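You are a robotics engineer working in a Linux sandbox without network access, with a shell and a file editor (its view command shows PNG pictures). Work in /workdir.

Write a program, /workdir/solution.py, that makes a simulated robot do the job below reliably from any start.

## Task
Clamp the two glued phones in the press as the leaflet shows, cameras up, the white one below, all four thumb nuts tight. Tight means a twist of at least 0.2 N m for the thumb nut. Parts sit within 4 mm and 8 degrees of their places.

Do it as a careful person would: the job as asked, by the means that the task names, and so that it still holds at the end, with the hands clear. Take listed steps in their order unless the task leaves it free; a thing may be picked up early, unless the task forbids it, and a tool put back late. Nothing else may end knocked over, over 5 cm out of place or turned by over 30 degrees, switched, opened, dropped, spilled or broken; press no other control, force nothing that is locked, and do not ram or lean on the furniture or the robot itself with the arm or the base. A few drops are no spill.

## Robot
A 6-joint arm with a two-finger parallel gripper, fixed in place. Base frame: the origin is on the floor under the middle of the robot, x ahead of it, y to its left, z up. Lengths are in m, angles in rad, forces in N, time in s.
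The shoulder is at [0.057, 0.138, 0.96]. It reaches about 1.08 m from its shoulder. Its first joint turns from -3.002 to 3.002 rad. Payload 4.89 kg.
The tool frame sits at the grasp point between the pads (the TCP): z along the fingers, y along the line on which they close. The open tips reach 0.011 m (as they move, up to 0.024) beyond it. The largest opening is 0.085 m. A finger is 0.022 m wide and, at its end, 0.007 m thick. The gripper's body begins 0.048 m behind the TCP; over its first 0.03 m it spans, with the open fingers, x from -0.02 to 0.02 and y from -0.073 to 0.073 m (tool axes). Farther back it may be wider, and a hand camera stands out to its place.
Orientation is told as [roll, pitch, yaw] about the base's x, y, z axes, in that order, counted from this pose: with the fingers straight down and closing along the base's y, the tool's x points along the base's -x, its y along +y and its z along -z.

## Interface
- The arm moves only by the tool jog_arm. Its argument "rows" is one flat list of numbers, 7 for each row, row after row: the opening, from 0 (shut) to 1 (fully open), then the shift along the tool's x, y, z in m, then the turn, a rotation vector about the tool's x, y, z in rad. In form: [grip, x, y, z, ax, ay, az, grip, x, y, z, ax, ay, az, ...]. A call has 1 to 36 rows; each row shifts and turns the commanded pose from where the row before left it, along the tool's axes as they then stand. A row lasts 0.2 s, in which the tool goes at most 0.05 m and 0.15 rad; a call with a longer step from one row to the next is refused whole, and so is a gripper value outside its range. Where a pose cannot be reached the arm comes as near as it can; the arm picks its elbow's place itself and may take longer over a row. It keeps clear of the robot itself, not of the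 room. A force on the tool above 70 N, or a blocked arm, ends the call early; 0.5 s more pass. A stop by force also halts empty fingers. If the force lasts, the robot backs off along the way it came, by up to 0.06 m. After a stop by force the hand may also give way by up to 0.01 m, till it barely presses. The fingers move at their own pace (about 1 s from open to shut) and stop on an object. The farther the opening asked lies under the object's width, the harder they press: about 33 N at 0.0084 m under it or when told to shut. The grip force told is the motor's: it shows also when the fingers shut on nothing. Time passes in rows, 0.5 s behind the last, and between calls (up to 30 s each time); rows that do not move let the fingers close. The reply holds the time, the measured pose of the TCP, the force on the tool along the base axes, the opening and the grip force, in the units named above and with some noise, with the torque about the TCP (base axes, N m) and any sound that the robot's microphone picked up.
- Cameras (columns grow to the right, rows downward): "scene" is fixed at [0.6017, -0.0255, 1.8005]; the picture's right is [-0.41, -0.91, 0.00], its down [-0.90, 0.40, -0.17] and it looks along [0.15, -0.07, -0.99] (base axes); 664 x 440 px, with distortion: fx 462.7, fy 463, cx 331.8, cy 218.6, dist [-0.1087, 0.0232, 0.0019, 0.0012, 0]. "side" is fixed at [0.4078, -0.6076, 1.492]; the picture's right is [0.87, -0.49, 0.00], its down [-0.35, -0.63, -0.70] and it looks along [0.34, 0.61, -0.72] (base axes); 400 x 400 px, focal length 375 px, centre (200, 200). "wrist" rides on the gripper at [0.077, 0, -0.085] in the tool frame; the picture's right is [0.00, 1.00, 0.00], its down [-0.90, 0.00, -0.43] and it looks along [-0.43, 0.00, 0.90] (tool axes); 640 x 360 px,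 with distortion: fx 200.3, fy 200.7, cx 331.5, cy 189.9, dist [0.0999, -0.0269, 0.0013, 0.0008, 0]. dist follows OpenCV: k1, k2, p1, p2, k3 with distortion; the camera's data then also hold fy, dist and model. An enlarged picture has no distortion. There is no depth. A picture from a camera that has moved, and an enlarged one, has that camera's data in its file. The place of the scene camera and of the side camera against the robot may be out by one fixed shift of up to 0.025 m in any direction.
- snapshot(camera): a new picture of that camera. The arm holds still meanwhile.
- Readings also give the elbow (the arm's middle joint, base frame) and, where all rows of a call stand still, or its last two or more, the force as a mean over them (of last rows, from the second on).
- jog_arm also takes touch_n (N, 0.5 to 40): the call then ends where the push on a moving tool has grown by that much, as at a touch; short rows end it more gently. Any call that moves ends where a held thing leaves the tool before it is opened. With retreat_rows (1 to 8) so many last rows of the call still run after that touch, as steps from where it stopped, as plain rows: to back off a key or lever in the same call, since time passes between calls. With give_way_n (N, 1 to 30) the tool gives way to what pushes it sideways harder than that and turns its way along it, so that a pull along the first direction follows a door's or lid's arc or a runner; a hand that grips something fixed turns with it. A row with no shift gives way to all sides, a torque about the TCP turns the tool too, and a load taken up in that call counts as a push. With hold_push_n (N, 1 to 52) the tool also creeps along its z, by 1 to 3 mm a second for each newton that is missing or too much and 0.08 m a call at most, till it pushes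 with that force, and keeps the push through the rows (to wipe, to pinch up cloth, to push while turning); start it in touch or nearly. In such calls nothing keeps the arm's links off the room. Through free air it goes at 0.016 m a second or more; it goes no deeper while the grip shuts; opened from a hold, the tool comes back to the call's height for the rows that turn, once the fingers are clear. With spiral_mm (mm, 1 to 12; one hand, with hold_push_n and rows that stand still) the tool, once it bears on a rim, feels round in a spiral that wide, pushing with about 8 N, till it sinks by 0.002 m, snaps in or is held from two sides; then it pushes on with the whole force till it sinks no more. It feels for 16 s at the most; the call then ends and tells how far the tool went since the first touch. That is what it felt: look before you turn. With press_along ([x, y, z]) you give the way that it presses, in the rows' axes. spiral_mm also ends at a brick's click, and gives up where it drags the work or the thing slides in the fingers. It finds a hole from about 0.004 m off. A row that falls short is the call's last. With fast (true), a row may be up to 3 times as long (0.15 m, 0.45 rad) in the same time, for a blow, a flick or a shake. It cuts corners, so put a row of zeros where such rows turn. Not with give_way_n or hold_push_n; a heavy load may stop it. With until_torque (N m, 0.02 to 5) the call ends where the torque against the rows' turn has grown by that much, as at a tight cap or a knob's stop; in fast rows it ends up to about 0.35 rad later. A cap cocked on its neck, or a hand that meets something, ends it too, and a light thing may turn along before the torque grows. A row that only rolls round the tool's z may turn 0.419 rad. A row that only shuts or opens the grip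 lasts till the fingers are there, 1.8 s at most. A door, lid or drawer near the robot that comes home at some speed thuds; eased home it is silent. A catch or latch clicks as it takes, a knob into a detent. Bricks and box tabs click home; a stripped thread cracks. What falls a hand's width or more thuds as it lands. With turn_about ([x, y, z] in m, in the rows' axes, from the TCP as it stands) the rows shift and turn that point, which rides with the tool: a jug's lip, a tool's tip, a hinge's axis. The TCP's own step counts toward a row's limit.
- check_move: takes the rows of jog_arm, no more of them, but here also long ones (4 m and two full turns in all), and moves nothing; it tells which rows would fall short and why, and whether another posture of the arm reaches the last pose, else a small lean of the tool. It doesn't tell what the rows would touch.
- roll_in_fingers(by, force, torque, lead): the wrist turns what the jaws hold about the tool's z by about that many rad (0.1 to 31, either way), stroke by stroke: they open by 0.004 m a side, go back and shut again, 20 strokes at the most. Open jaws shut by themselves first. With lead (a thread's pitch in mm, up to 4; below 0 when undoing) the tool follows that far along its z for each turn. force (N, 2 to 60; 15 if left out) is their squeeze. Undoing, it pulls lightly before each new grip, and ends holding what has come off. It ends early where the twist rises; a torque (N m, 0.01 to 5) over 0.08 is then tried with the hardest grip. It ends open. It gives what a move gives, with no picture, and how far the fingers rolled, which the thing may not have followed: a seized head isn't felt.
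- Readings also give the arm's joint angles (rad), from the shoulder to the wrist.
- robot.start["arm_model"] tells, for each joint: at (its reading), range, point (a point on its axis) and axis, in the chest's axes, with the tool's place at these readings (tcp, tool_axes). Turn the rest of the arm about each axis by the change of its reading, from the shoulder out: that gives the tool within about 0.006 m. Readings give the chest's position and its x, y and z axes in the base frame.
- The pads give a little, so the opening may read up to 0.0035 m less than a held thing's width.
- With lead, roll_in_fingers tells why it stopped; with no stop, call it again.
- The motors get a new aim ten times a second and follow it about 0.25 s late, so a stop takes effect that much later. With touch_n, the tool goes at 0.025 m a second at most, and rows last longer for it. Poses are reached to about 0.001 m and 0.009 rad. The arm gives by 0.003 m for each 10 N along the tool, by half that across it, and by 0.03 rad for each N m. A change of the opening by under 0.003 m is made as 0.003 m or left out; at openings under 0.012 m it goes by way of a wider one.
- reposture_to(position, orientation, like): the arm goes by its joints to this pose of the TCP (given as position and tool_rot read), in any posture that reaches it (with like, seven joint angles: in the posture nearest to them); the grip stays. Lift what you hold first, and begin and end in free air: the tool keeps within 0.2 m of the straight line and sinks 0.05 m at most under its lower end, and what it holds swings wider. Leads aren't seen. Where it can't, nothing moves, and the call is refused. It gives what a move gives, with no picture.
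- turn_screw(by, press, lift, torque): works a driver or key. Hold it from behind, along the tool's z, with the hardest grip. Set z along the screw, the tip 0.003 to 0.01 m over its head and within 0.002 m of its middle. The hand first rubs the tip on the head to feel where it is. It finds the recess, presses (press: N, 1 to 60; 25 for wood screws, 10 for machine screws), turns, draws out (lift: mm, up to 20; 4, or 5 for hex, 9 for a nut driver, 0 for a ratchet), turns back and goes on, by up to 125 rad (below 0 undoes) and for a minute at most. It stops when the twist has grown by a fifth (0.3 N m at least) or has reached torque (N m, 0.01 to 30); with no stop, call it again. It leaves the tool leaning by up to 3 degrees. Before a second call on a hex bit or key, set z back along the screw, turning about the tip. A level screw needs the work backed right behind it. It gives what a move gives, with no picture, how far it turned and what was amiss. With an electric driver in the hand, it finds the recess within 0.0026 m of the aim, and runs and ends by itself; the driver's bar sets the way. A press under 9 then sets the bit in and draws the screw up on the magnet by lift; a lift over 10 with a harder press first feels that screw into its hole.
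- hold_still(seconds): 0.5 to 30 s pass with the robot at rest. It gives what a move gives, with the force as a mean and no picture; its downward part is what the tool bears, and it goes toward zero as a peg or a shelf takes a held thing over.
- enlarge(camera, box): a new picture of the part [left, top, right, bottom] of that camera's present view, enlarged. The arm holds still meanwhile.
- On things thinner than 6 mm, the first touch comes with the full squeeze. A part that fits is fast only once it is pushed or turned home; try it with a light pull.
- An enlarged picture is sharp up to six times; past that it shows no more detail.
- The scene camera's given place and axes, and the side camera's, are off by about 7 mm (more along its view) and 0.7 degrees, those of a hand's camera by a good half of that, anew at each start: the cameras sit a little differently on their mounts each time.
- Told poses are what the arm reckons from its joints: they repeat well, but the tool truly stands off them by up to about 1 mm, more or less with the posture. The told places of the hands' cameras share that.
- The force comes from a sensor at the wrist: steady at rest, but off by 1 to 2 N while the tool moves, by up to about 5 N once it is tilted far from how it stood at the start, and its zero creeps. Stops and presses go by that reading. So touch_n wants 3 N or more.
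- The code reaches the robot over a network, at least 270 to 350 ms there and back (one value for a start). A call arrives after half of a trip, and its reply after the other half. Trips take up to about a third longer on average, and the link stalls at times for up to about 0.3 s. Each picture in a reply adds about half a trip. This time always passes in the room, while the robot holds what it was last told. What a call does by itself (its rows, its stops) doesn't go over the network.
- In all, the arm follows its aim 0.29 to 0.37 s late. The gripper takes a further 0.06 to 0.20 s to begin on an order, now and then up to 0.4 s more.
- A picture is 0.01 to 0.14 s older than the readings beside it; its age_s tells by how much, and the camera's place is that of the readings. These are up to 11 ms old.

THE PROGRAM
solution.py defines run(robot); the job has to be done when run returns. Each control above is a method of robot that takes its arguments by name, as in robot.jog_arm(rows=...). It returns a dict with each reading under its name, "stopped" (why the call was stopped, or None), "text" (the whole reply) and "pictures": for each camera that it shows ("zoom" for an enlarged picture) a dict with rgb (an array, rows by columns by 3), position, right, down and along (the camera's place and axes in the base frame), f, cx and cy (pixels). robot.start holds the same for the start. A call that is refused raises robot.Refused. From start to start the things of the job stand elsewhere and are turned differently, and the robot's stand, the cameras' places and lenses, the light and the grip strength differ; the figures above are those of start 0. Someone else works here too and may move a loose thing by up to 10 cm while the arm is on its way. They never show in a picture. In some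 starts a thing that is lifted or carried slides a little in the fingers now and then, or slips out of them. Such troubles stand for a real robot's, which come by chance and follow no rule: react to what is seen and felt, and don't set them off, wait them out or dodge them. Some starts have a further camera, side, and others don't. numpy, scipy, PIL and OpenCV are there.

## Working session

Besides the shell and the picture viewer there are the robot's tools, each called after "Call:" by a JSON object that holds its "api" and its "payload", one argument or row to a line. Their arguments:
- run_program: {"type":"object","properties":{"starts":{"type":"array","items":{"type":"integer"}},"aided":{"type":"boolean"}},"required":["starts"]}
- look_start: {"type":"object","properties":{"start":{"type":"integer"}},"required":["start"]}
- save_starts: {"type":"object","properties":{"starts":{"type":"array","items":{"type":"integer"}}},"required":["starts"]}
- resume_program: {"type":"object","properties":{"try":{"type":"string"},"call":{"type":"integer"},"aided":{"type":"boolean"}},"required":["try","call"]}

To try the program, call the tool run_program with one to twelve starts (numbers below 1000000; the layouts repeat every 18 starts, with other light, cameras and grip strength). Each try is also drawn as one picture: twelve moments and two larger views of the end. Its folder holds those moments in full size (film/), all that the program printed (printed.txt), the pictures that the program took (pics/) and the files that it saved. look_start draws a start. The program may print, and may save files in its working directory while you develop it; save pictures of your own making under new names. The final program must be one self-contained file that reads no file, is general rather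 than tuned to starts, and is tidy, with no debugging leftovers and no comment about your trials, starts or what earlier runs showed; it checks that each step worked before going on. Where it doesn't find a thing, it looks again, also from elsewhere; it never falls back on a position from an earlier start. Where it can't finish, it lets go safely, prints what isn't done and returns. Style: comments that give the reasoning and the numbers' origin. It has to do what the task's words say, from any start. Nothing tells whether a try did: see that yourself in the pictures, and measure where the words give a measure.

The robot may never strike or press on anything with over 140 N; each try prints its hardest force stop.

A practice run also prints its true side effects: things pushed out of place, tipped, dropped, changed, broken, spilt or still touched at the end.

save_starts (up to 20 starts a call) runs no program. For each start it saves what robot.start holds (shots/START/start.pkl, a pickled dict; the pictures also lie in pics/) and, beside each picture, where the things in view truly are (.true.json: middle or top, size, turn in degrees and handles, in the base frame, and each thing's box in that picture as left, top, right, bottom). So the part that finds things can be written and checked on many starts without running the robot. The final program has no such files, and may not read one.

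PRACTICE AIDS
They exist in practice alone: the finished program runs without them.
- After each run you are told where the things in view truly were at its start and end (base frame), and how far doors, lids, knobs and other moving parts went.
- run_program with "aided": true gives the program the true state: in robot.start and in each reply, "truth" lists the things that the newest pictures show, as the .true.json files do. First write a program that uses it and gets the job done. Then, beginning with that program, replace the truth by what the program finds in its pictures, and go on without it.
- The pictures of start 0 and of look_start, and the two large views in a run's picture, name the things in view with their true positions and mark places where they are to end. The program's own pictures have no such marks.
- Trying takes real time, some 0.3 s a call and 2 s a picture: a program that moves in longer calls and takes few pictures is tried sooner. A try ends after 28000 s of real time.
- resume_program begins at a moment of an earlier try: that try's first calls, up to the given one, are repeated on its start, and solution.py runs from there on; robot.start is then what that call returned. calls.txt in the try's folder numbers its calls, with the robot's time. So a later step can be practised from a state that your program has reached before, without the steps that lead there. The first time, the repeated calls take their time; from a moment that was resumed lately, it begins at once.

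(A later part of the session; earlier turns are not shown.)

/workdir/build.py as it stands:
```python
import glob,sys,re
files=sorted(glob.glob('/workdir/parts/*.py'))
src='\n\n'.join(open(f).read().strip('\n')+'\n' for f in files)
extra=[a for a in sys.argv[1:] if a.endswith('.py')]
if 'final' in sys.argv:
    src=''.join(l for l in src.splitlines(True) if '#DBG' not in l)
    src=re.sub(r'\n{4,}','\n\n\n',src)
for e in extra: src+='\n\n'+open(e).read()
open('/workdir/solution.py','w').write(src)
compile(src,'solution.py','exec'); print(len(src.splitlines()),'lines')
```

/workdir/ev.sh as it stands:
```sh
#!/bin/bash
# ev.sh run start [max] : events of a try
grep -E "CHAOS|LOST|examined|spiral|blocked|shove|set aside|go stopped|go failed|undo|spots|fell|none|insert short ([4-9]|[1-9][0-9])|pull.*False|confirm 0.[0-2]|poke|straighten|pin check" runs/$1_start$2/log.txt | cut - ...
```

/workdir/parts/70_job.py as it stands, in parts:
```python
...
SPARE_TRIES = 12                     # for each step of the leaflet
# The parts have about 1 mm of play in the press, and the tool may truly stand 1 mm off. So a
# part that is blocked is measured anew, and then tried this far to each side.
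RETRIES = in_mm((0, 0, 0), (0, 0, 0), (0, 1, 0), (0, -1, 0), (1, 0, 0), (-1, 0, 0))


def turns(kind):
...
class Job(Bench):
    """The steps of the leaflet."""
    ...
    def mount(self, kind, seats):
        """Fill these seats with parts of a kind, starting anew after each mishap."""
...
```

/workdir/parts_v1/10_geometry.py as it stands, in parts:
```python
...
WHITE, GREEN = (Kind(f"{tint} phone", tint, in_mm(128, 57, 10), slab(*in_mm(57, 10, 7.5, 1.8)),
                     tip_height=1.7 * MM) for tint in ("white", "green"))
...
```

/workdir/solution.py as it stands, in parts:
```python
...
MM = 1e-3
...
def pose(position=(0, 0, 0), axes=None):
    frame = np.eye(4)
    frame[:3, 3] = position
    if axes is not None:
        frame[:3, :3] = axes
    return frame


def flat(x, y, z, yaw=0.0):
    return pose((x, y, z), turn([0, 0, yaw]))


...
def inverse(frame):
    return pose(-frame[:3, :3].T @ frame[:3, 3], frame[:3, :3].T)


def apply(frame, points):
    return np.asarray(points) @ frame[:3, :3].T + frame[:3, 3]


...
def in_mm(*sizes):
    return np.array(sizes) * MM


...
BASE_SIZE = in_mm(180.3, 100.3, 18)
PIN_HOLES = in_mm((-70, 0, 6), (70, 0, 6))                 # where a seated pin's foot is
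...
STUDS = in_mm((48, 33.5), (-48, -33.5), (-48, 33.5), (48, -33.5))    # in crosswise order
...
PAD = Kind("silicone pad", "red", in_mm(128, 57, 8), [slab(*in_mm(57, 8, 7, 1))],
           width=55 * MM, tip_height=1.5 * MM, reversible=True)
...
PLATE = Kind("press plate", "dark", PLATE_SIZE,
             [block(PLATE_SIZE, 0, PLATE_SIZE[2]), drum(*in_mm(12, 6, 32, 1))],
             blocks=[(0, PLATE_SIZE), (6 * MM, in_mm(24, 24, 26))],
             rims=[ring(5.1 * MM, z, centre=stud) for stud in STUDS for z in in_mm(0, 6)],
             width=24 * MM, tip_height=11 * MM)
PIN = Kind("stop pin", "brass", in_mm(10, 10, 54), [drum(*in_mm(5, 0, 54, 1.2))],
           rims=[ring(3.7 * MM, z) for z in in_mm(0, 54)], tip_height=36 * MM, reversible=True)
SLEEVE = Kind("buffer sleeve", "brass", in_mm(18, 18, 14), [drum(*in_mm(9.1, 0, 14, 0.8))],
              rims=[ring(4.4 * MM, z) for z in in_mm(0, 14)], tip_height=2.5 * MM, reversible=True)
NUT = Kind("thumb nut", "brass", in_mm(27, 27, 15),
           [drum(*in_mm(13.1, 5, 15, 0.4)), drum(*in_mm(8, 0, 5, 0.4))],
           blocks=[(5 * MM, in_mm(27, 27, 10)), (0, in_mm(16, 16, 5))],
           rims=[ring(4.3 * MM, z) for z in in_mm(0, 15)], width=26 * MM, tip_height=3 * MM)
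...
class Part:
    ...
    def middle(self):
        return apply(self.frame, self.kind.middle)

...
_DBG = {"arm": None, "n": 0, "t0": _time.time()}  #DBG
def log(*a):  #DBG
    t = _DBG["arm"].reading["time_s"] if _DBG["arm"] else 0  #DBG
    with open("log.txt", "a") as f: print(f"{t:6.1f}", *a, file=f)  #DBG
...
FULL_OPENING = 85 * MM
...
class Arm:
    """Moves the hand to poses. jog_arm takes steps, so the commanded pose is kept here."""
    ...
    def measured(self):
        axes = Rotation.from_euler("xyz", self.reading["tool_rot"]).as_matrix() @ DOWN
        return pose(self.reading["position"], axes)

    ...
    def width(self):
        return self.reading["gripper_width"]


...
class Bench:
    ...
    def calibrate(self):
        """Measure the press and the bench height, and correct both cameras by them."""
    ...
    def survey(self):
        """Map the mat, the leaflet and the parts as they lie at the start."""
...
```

```bash
cd /workdir && cat xchaos.py; echo ------; sed -n 1,60p xtight.py; echo ------; cat parts/40_arm.py
```

```text
# practice only: drop the held part at random moments
_CH = {"left": None, "n": 0, "rng": None}
_P_DROP, _MAX_DROPS, _ROWS = 0.33, 6, (4, 42)
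_send, _pick_up = Arm.send, Job.pick_up
def _chaos_pick_up(self, part, grasp, approach):
    rng = _CH["rng"]
    _CH["left"] = None
    if _CH["n"] < _MAX_DROPS and rng.random() < (_P_DROP if not part.strayed else 0.1) * (2 if part.kind in (NUT, PLATE, WHITE, GREEN) else 1):
        _CH["left"] = int(rng.integers(*_ROWS))
    return _pick_up(self, part, grasp, approach)
def _chaos_send(self, poses, last_opening=None, **guards):
    job = _DBG["job"]
    if job.held is None or _CH["left"] is None or not poses or "until_torque" in guards or "hold_push_n" in guards:
        if "until_torque" in guards: _CH["left"] = None
        return _send(self, poses, last_opening, **guards)
    if _CH["left"] >= len(poses):
        _CH["left"] -= len(poses)
        return _send(self, poses, last_opening, **guards)
    k, _CH["left"] = _CH["left"], None
    stopped = _send(self, poses[:k], None, **guards) if k else None
    if stopped: return stopped
    _CH["n"] += 1
    was = self.opening
    log("CHAOS drop", job.held.kind.name, np.round(apply(inverse(job.press) @ self.measured(), job.held.middle()) / MM))
    self.opening = min(self.width() + 8 * MM, FULL_OPENING)
    # the part leaves while the hand moves on; a small tilt of the hand makes it tumble a little
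    _send(self, poses[k:k + 1] + poses[k:k + 1] * 3, None)
    _send(self, [], was)
    return "the held thing left the tool"
Arm.send, Job.pick_up = _chaos_send, _chaos_pick_up
def _assemble(self):
    _CH["rng"] = np.random.default_rng(int(self.robot.start["pictures"]["scene"]["rgb"].astype(np.int64).sum()) + _SEED)
    self.calibrate()
    self.survey()
    self.mount(PIN, [self.press @ pose(hole) for hole in PIN_HOLES])
    height = BASE_SIZE[2]
    for kind in (PAD, WHITE, PAD, GREEN, PAD, PLATE):
        self.mount(kind, [self.press @ flat(0, 0, height)])
        height += kind.size[2]
    self.mount(SLEEVE, [self.press @ flat(*stud, height) for stud in STUDS])
    _CH["n"] -= 1
    self.mount(NUT, [self.press @ flat(*stud, height + SLEEVE.size[2]) for stud in STUDS[:1]])
Job.assemble = _assemble
_SEED = 1
------


def run(robot):
    job = Job.__new__(Job)
    job.robot = robot
    job.arm = arm = Arm(robot); job.arm.opening = job.arm.width()
    _DBG["arm"] = job.arm
    job.level = 0.7297
    job.press = flat(0.7398, -0.0804 if arm.aim[1, 3] < -0.06 else 0.0207, 0.7297, -np.pi / 2)
    job.mat = np.array([[-0.35, -0.25], [0.33, 0.13]])
    job.rack = None; job.surroundings = []; job.loose = []; job.held = None; job.clue = None
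    job.mounted = [Part(PLATE, job.press @ flat(0, 0, 0.062))] + [Part(NUT, job.press @ flat(*stud, 0.082)) for stud in STUDS]
    def nut_truth(nut):
        t = robot.snapshot(camera="wrist").get("truth") or []
        t = [x for x in t if "nut" in str(x.get("name"))]
        x = min(t, key=lambda x: np.hypot(*(np.array(x["centre"][:2]) - nut.frame[:2, 3])))
        return x["yaw"], x["foot_top_z"]
    job.tight = {}
    for _ in range(4):
        turned = []
        for nut in job.fitted(NUT):
            turned.append(job.tighten(nut))
            log("RESULT", turned[-1], job.tight[nut], nut_truth(nut))
        if not any(turned): break
    for nut in job.fitted(NUT):
        arm.move(job.hover_over(nut).hand, step=4 * MM, touch_n=7)
        arm.grip(0)
        arm.send([job.screwed(0.1 * (i + 1), 0) for i in range(30)])
        log("DYN", nut_truth(nut))
        job.let_go()
------
# ---------------------------------------------------------------- the arm

DOWN = np.diag([-1.0, 1.0, -1.0])    # the tool's axes, straight down at yaw 0
FULL_OPENING = 85 * MM
ROLL_LIMIT = 2.9                     # the last joint ends at 3.05
SWING_LIMIT = -1.85                  # the robot's own body stops the first joint at -1.9
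MAX_RECLINE = 8 * DEG                # so the elbow needs hardly more room than the shoulder
LONGEST_ROW = 48 * MM


def tip_reach(opening):
    """How far the tips stand beyond the TCP: 11 mm open, 24 mm shut, on 57.5 mm links."""
    return np.sqrt((57.5 * MM) ** 2 - (opening / 2 - 5.7 * MM) ** 2) - 33 * MM


def hand_pose(position, yaw, lean=(0, 0, 0)):
    return pose(position, turn([0, 0, yaw]) @ turn(lean) @ DOWN)


def yaw_and_lean(hand):
    """The inverse of hand_pose."""
    lean = turn_between(-UP, hand[:3, 2])
    yaw = yaw_of(turn(-lean) @ hand[:3, :3] @ DOWN)
    return yaw, turn([0, 0, -yaw]) @ lean


def hand_lean(hand):
    return np.pi - lean_of(hand)


def backed(hand, distance):
    """The hand drawn back along its own axis."""
    return shifted(hand, -distance * hand[:3, 2])


class Arm:
    """Moves the hand to poses. jog_arm takes steps, so the commanded pose is kept here."""

    def __init__(self, robot):
        self.robot = robot
        self.reading = robot.start
        self.aim = self.measured()
        self.opening = FULL_OPENING
        model = robot.start["arm_model"]
        column, shoulder, _, elbow, wrist, knuckle, flange = np.array(model["point"])
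        across = np.array(model["axis"][1])
        self.shoulder = column + robot.start["chest position"]
        self.offset = (knuckle - column) @ across
        self.links = np.linalg.norm(np.cross([elbow - shoulder, wrist - elbow], across), axis=1)
        roll_axis = np.array(model["axis"][6])
        self.wrist_link = np.linalg.norm(np.cross(flange - knuckle, roll_axis))
        self.hand_length = (model["tcp"] - knuckle) @ roll_axis

    def measured(self):
        axes = Rotation.from_euler("xyz", self.reading["tool_rot"]).as_matrix() @ DOWN
        return pose(self.reading["position"], axes)

    def wrist(self, hand):
        """The middles of the wrist's three housings, and the first joint's angle."""
        knuckle = backed(hand, self.hand_length)[:3, 3]
        radius = max(np.hypot(*(knuckle - self.shoulder)[:2]), self.offset)
        first = self.bearing(knuckle) - np.arcsin(self.offset / radius)
        across = heading(first + np.pi / 2)
        link = np.cross(hand[:3, 2], across)
        corner = knuckle - self.wrist_link * link / np.linalg.norm(link)
        return np.array([knuckle, corner, corner - self.offset * across]), first

    def posture(self, hand):
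        """For a pose of the hand: the reach to spare, and the first and last joint's angle."""
        housings, first = self.wrist(hand)
        across = heading(first + np.pi / 2)
        last = np.arctan2(np.cross(across, hand[:3, 1]) @ hand[:3, 2], across @ hand[:3, 1])
        return self.links.sum() - np.linalg.norm(housings[2] - self.shoulder), first, last

    def recline(self, hand):
        """How far the upper arm leans back, where no camera sees and a wall may stand."""
        housings, first = self.wrist(hand)
        way, (upper, fore) = housings[2] - self.shoulder, self.links
        cosine = (upper ** 2 + way @ way - fore ** 2) / (2 * upper * np.linalg.norm(way))
        return np.arccos(np.clip(cosine, -1, 1)) - np.arctan2(way @ heading(first), way[2])

    def is_cramped(self, hand):
        """Would the wrist meet the robot's body, or the hand the forearm?

        The bounds are those that check_move reports; the body widens below the shoulder.
        """
        housings, first = self.wrist(hand)
        x, y, z = (housings - self.shoulder).T
        return (first < SWING_LIMIT or self.recline(hand) > MAX_RECLINE
                or hand[:3, 2] @ heading(first + np.pi / 2) < -np.sin(51 * DEG)
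                or (np.hypot(x, y) < 0.18 + 1.4 * np.clip(-0.08 - z, 0, None)).any())

    def bearing(self, point):
        """The direction of a point from the arm's first axis."""
        return np.arctan2(point[1] - self.shoulder[1], point[0] - self.shoulder[0])

    def within_reach(self, hand):
        """The pose, drawn in towards the robot or pushed out from it as far as need be."""
        outward = 2 * MM * heading(self.bearing(hand[:3, 3]))
        while self.posture(hand)[0] < 4 * MM:
            hand = shifted(hand, -outward)
        while self.recline(hand) > MAX_RECLINE:
            hand = shifted(hand, outward)
        return hand

    def send(self, poses, **guards):
        """Go through the poses, a row each. Gives why the arm stopped, or None."""
        rows = []
        for goal in poses:
            count = int(np.linalg.norm((goal - self.aim)[:3, 3]) / LONGEST_ROW) + 1
            for left in range(count, 0, -1):
                step = change(self.aim, goal) / left
                self.aim = self.aim @ nudge(step)
                rows.append((self.aim, [self.opening / FULL_OPENING, *step]))
        for first in range(0, len(rows), 36):
            aims, numbers = zip(*rows[first:first + 36])
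            self.aim = aims[-1]
            self.reading = self.robot.jog_arm(rows=np.round(numbers, 9).ravel().tolist(), **guards)
            if self.reading["stopped"]:
                break
        self.follow()
        return self.reading["stopped"]

    def follow(self):
        """Keep the commanded pose in step with the readings.

        A stop resets it, and so does a row that falls short: such a gap is taken over whole.
        Gaps under 1 mm and 1 degree are mostly friction in the joints and are averaged out.
        """
        gap = change(self.aim, self.measured())
        plain = np.abs(gap) > np.repeat([1 * MM, 1 * DEG], 3)
        self.aim = self.aim @ nudge(gap * np.where(plain, 1.0, 0.3))

    def is_at(self, hand):
        here = self.measured()
        return (np.linalg.norm((here - hand)[:3, 3]) < 4 * MM
                and angle_between(here, hand) < 2 * DEG)

    def path(self, start, goal, step=36 * MM):
        """Poses straight from one to another, turning the way round that the last joint allows."""
        (yaw, lean), (last_yaw, last_lean) = map(yaw_and_lean, (start, goal))
        twist, last_twist = (first - last for _, first, last in map(self.posture, (start, goal)))
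        swing = last_twist - twist + wrap(last_yaw - yaw - last_twist + twist)
        way = goal[:3, 3] - start[:3, 3]
        length = np.linalg.norm(way)
        angle = abs(swing) + np.linalg.norm(last_lean - lean)
        count = int(max(length / step, angle / 0.14)) + 1
        shares = list(np.arange(1, count + 1) / count)
        # A long row is only followed to 1 mm; after a last row of 4 mm it is 0.2 mm.
        if length / count > 8 * MM:
            shares.insert(-1, 1 - 4 * MM / length)
        return [self.within_reach(hand_pose(start[:3, 3] + share * way, yaw + share * swing,
                                            lean + share * (last_lean - lean)))
                for share in shares]

    def move(self, goal, step=36 * MM, rest=0, **guards):
        poses = self.path(self.aim, goal, step)
        return self.send(poses + poses[-1:] * rest, **guards)

    def settle(self, goal, point):
        """Come down to a pose so exactly that a point of the hand is within 0.45 mm."""
        for _ in range(3):
            if self.move(goal, rest=2):
                return
            miss = apply(self.measured(), point) - apply(goal, point)
            log("settle", np.round(miss / MM, 2))  #DBG
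            if np.hypot(*miss[:2]) < 0.45 * MM:
                return
            self.move(raised(goal, 4 * MM))
        self.move(goal)

    def grip(self, opening, **guards):
        self.opening = float(np.clip(opening, 0, FULL_OPENING))
        return self.send([self.aim], **guards)

    def pause(self, seconds):
        self.reading = self.robot.hold_still(seconds=seconds)
        self.follow()

    def width(self):
        return self.reading["gripper_width"]
```

```bash
cd /workdir && cat parts/15_debug.py; ./ev.sh 031 89 | cut -c1-200; sed -n 1,400p runs/031_start89/calls.txt | cut -c1-150 | sed -n 30,75p
```

```text
import time as _time  #DBG
_DBG = {"arm": None, "n": 0, "t0": _time.time()}  #DBG
def log(*a):  #DBG
    t = _DBG["arm"].reading["time_s"] if _DBG["arm"] else 0  #DBG
    with open("log.txt", "a") as f: print(f"{t:6.1f}", *a, file=f)  #DBG
def show(f):  #DBG
    return f"{np.round(f[:3, 3] / MM, 1)} {np.round(Rotation.from_matrix(f[:3, :3]).as_rotvec() / DEG, 1)}"  #DBG
def sketch(view, items, tag):  #DBG
    im = np.clip(view.rgb[:, :, ::-1], 0, 255).astype(np.uint8).copy()  #DBG
    im[view.clear == 0, 1] = np.minimum(im[view.clear == 0, 1].astype(int) + 25, 255)  #DBG
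    for kind, fr in items:  #DBG
        for u in view.project(apply(fr, contour(view, kind, fr)[0])):  #DBG
            if abs(u).max() < 5000: cv2.circle(im, (int(round(u[0])), int(round(u[1]))), 1, (255, 0, 255), -1)  #DBG
    _DBG["n"] += 1  #DBG
    cv2.imwrite(f"s{_DBG['n']:03d}_{tag.replace(' ', '_')}.jpg", im)  #DBG
    return f"s{_DBG['n']:03d}"  #DBG
def sheet(views, part):  #DBG
    ims = []  #DBG
    for view in views:  #DBG
        im = np.clip(view.rgb[:, :, ::-1], 0, 255).astype(np.uint8).copy()  #DBG
        for u in view.project(apply(part.frame, contour(view, part.kind, part.frame, 60)[0])):  #DBG
            if abs(u).max() < 5000: cv2.circle(im, (int(round(u[0])), int(round(u[1]))), 0 if part.kind.round else 1, (255, 0, 255), -1)  #DBG
        ims.append(cv2.resize(im, (640, 358))[:, 140:500])  #DBG
    _DBG["n"] += 1  #DBG
    cv2.imwrite(f"s{_DBG['n']:03d}_found.jpg", np.hstack(ims))  #DBG
    return f"s{_DBG['n']:03d}"  #DBG
def dump(kind, spot, views, job, seats):  #DBG
    import pickle  #DBG
    vs = [dict(vars(v), rgb=np.clip(v.rgb, 0, 255).astype(np.uint8), soft=None) for v in views]  #DBG
    parts = lambda ps: [(p.kind.name, p.frame, p.strayed) for p in ps]  #DBG
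    pickle.dump(dict(seats=seats, kind=kind.name, spot=spot, views=vs, loose=parts(job.loose), mounted=parts(job.mounted), rack=job.rack and job.rack.frame, press=job.press, mat=job.mat, surroundings=job.surroundings, aim=job.arm.aim, truth=_DBG.get("truth")), open(f"s{_DBG['n'] + 1:03d}.pkl", "wb"))  #DBG
def check_truth(part):  #DBG
    things = [t for t in _DBG.get("truth") or [] if part.kind.name.split()[-1] in str(t.get("name"))]  #DBG
    if not things: return ""  #DBG
    c = apply(part.frame, UP * max(z + s[2] for z, s in part.kind.blocks) / 2)  #DBG
    t = min(things, key=lambda t: np.linalg.norm(t["centre"] - c))  #DBG
    return f"TRUTH off {np.round((c - t['centre']) / MM)} tilt {t.get('tilt')}"  #DBG
def final_truth(job):  #DBG
    if job.press is None or job.held is not None or not job.robot.start.get("truth"): return  #DBG
    truth = job.robot.snapshot(camera="wrist").get("truth") or []  #DBG
    job.park(job.press[:3, 3])  #DBG
    truth += job.robot.snapshot(camera="scene").get("truth") or []  #DBG
    rows = {(t["name"][-5:], *np.round(apply(inverse(job.press), t["centre"]) / MM).astype(int).tolist(), t.get("tilt")) for t in truth}  #DBG
    log("FINAL", " ".join(str(r).replace(" ", "").replace("'", "") for r in sorted(rows, key=lambda r: r[3]) if abs(r[1]) < 90 and abs(r[2]) < 50))  #DBG
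  67.2 go stopped: stopped in row 6: the held thing left the tool; the commanded pose is  0.0
  67.2 LOST stop pin 0.0 [-185.   105.1  185.6] [-127.3  126.9    0. ] stopped in row 6: the held thing left the tool; the commande
  92.0 examined stop pin [-185.  105.] score 0.62 at [-212.9   85.3   20.8] lean 70 s007 
 118.7   best of 36: none
 126.4 set aside short -1.0 lean 90 at [139.  41.   5.] True
 154.0 examined stop pin [139.  41.] score 0.79 at [138.8  14.3   5. ] lean 90 s008 
 221.6 examined stop pin [-224.  104.] score 0.47 at [-227.4  106.9   34.8] lean 9 s011 
 229.8   spots [[-244.0, 117.0], [-250.0, 122.0]]
 253.3 examined stop pin [ 0. 30.] score 0.07 at [ 94.9 174.7  96.9] lean 40 s012 
 280.1 examined stop pin [  -0. -140.] score 0.04 at [ 48.3   1.2 110. ] lean 90 s013 
 306.7 examined stop pin [-220.   30.] score 0.44 at [-226.8  106.4   31.5] lean 8 s014 
 333.7 examined stop pin [-227.  106.] score 0.48 at [-227.9  107.    37.7] lean 7 s015 
 360.3 examined stop pin [-220. -140.] score 0.08 at [-265.4   36.8  125.8] lean 55 s016 
 387.4 examined stop pin [220.  30.] score 0.08 at [178.2 202.6  98.4] lean 63 s017 
 414.0 examined stop pin [ 220. -140.] score 0.10 at [ 383.7 -298.1    5. ] lean 90 s018 
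30 61.1 s jog_arm
31 63.2 s jog_arm
32 64.8 s jog_arm
33 67.2 s jog_arm
34 68.8 s jog_arm
35 70.5 s jog_arm
36 72.5 s jog_arm
37 77.5 s jog_arm
38 77.8 s enlarge
39 81.1 s jog_arm
40 81.5 s enlarge
41 84.7 s jog_arm
42 85.1 s enlarge
43 88.3 s jog_arm
44 88.7 s enlarge
45 92.0 s jog_arm
46 92.3 s enlarge
47 105.0 s jog_arm
48 109.3 s jog_arm
49 111.9 s jog_arm
50 114.0 s jog_arm
51 116.6 s jog_arm
52 118.7 s jog_arm
53 122.1 s jog_arm
54 124.0 s jog_arm
55 126.4 s jog_arm
56 127.9 s jog_arm
57 129.7 s jog_arm
58 132.4 s jog_arm
59 134.5 s jog_arm
60 139.9 s jog_arm
61 140.2 s enlarge
62 143.5 s jog_arm
63 143.8 s enlarge
64 147.1 s jog_arm
65 147.4 s enlarge
66 150.7 s jog_arm
67 151.1 s enlarge
68 154.0 s jog_arm
69 154.3 s enlarge
70 160.7 s jog_arm
71 165.4 s jog_arm
72 167.8 s jog_arm
73 169.9 s jog_arm
74 172.5 s jog_arm
75 174.6 s jog_arm
```

```bash
cd /workdir && cp -r parts parts_v5 && python3 - <<'EOF'
p='parts/70_job.py'
s=open(p).read()
old='''# The parts have about 1 mm of play in the press, and the tool may truly stand 1 mm off. So a
# part that is blocked is measured anew, and then tried this far to each side.
RETRIES = in_mm((0, 0, 0), (0, 0, 0), (0, 1, 0), (0, -1, 0), (1, 0, 0), (-1, 0, 0))
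'''
new='''# The parts have about 1 mm of play in the press, and the tool may truly stand 1 mm off. So a
# part that is blocked is measured anew, then tried this far to each side, then to each corner.
RETRIES = in_mm((0, 0, 0), (0, 0, 0), (0, 1, 0), (0, -1, 0), (1, 0, 0), (-1, 0, 0),
                *product((1.3, -1.3), (1.3, -1.3), [0]))
'''
assert old in s
open(p,'w').write(s.replace(old,new))
EOF
cat > xchaos.py <<'EOF'
# practice only: drop the held part at random moments
_CH = {"left": None, "n": 0, "rng": None}
_P_DROP, _MAX_DROPS, _ROWS = 0.3, 6, (3, 42)
_send, _pick_up = Arm.send, Job.pick_up
def _chaos_pick_up(self, part, grasp, approach):
    rng = _CH["rng"]
    _CH["left"] = None
    if _CH["n"] < _MAX_DROPS and rng.random() < (_P_DROP if not part.strayed else 0.1) * (2 if part.kind in (NUT, PLATE, WHITE, GREEN) else 1):
        _CH["left"] = int(rng.integers(*_ROWS))
    return _pick_up(self, part, grasp, approach)
def _chaos_send(self, poses, **guards):
    job = _DBG["job"]
    if job.held is None or _CH["left"] is None or "until_torque" in guards or "hold_push_n" in guards:
        if "until_torque" in guards: _CH["left"] = None
        return _send(self, poses, **guards)
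    if _CH["left"] >= len(poses):
        _CH["left"] -= len(poses)
        return _send(self, poses, **guards)
    k, _CH["left"] = _CH["left"], None
    stopped = _send(self, poses[:k], **guards) if k else None
    if stopped: return stopped
    _CH["n"] += 1
    was = self.opening
    log("CHAOS drop", job.held.kind.name, np.round(apply(inverse(job.press) @ self.measured(), job.held.middle()) / MM))
    self.opening = min(self.width() + 8 * MM, FULL_OPENING)
    _send(self, poses[k:k + 1] * 4)
    self.opening = was
    _send(self, [self.aim])
    return "the held thing left the tool"
Arm.send, Job.pick_up = _chaos_send, _chaos_pick_up
def _assemble(self):
    _CH["rng"] = np.random.default_rng(int(self.robot.start["pictures"]["scene"]["rgb"].astype(np.int64).sum()) + _SEED)
    self.calibrate()
    self.survey()
    self.mount(PIN, [self.press @ pose(hole) for hole in PIN_HOLES])
    height = BASE_SIZE[2]
    for kind in (PAD, WHITE, PAD, GREEN, PAD, PLATE):
        self.mount(kind, [self.press @ flat(0, 0, height)])
        height += kind.size[2]
    _CH["n"] = min(_CH["n"], _MAX_DROPS - 2)
    self.mount(SLEEVE, [self.press @ flat(*stud, height) for stud in STUDS])
    _CH["n"] = min(_CH["n"], _MAX_DROPS - 2)
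    self.mount(NUT, [self.press @ flat(*stud, height + SLEEVE.size[2]) for stud in STUDS[:2]])
Job.assemble = _assemble
_SEED = 2
EOF
python3 build.py xchaos.py && python3 -c "
import solution as s; print(s.RETRIES*1000)"
```

```text
2237 lines
[[ 0.   0.   0. ]
 [ 0.   0.   0. ]
 [ 0.   1.   0. ]
 [ 0.  -1.   0. ]
 [ 1.   0.   0. ]
 [-1.   0.   0. ]
 [ 1.3  1.3  0. ]
 [ 1.3 -1.3  0. ]
 [-1.3  1.3  0. ]
 [-1.3 -1.3  0. ]]
```

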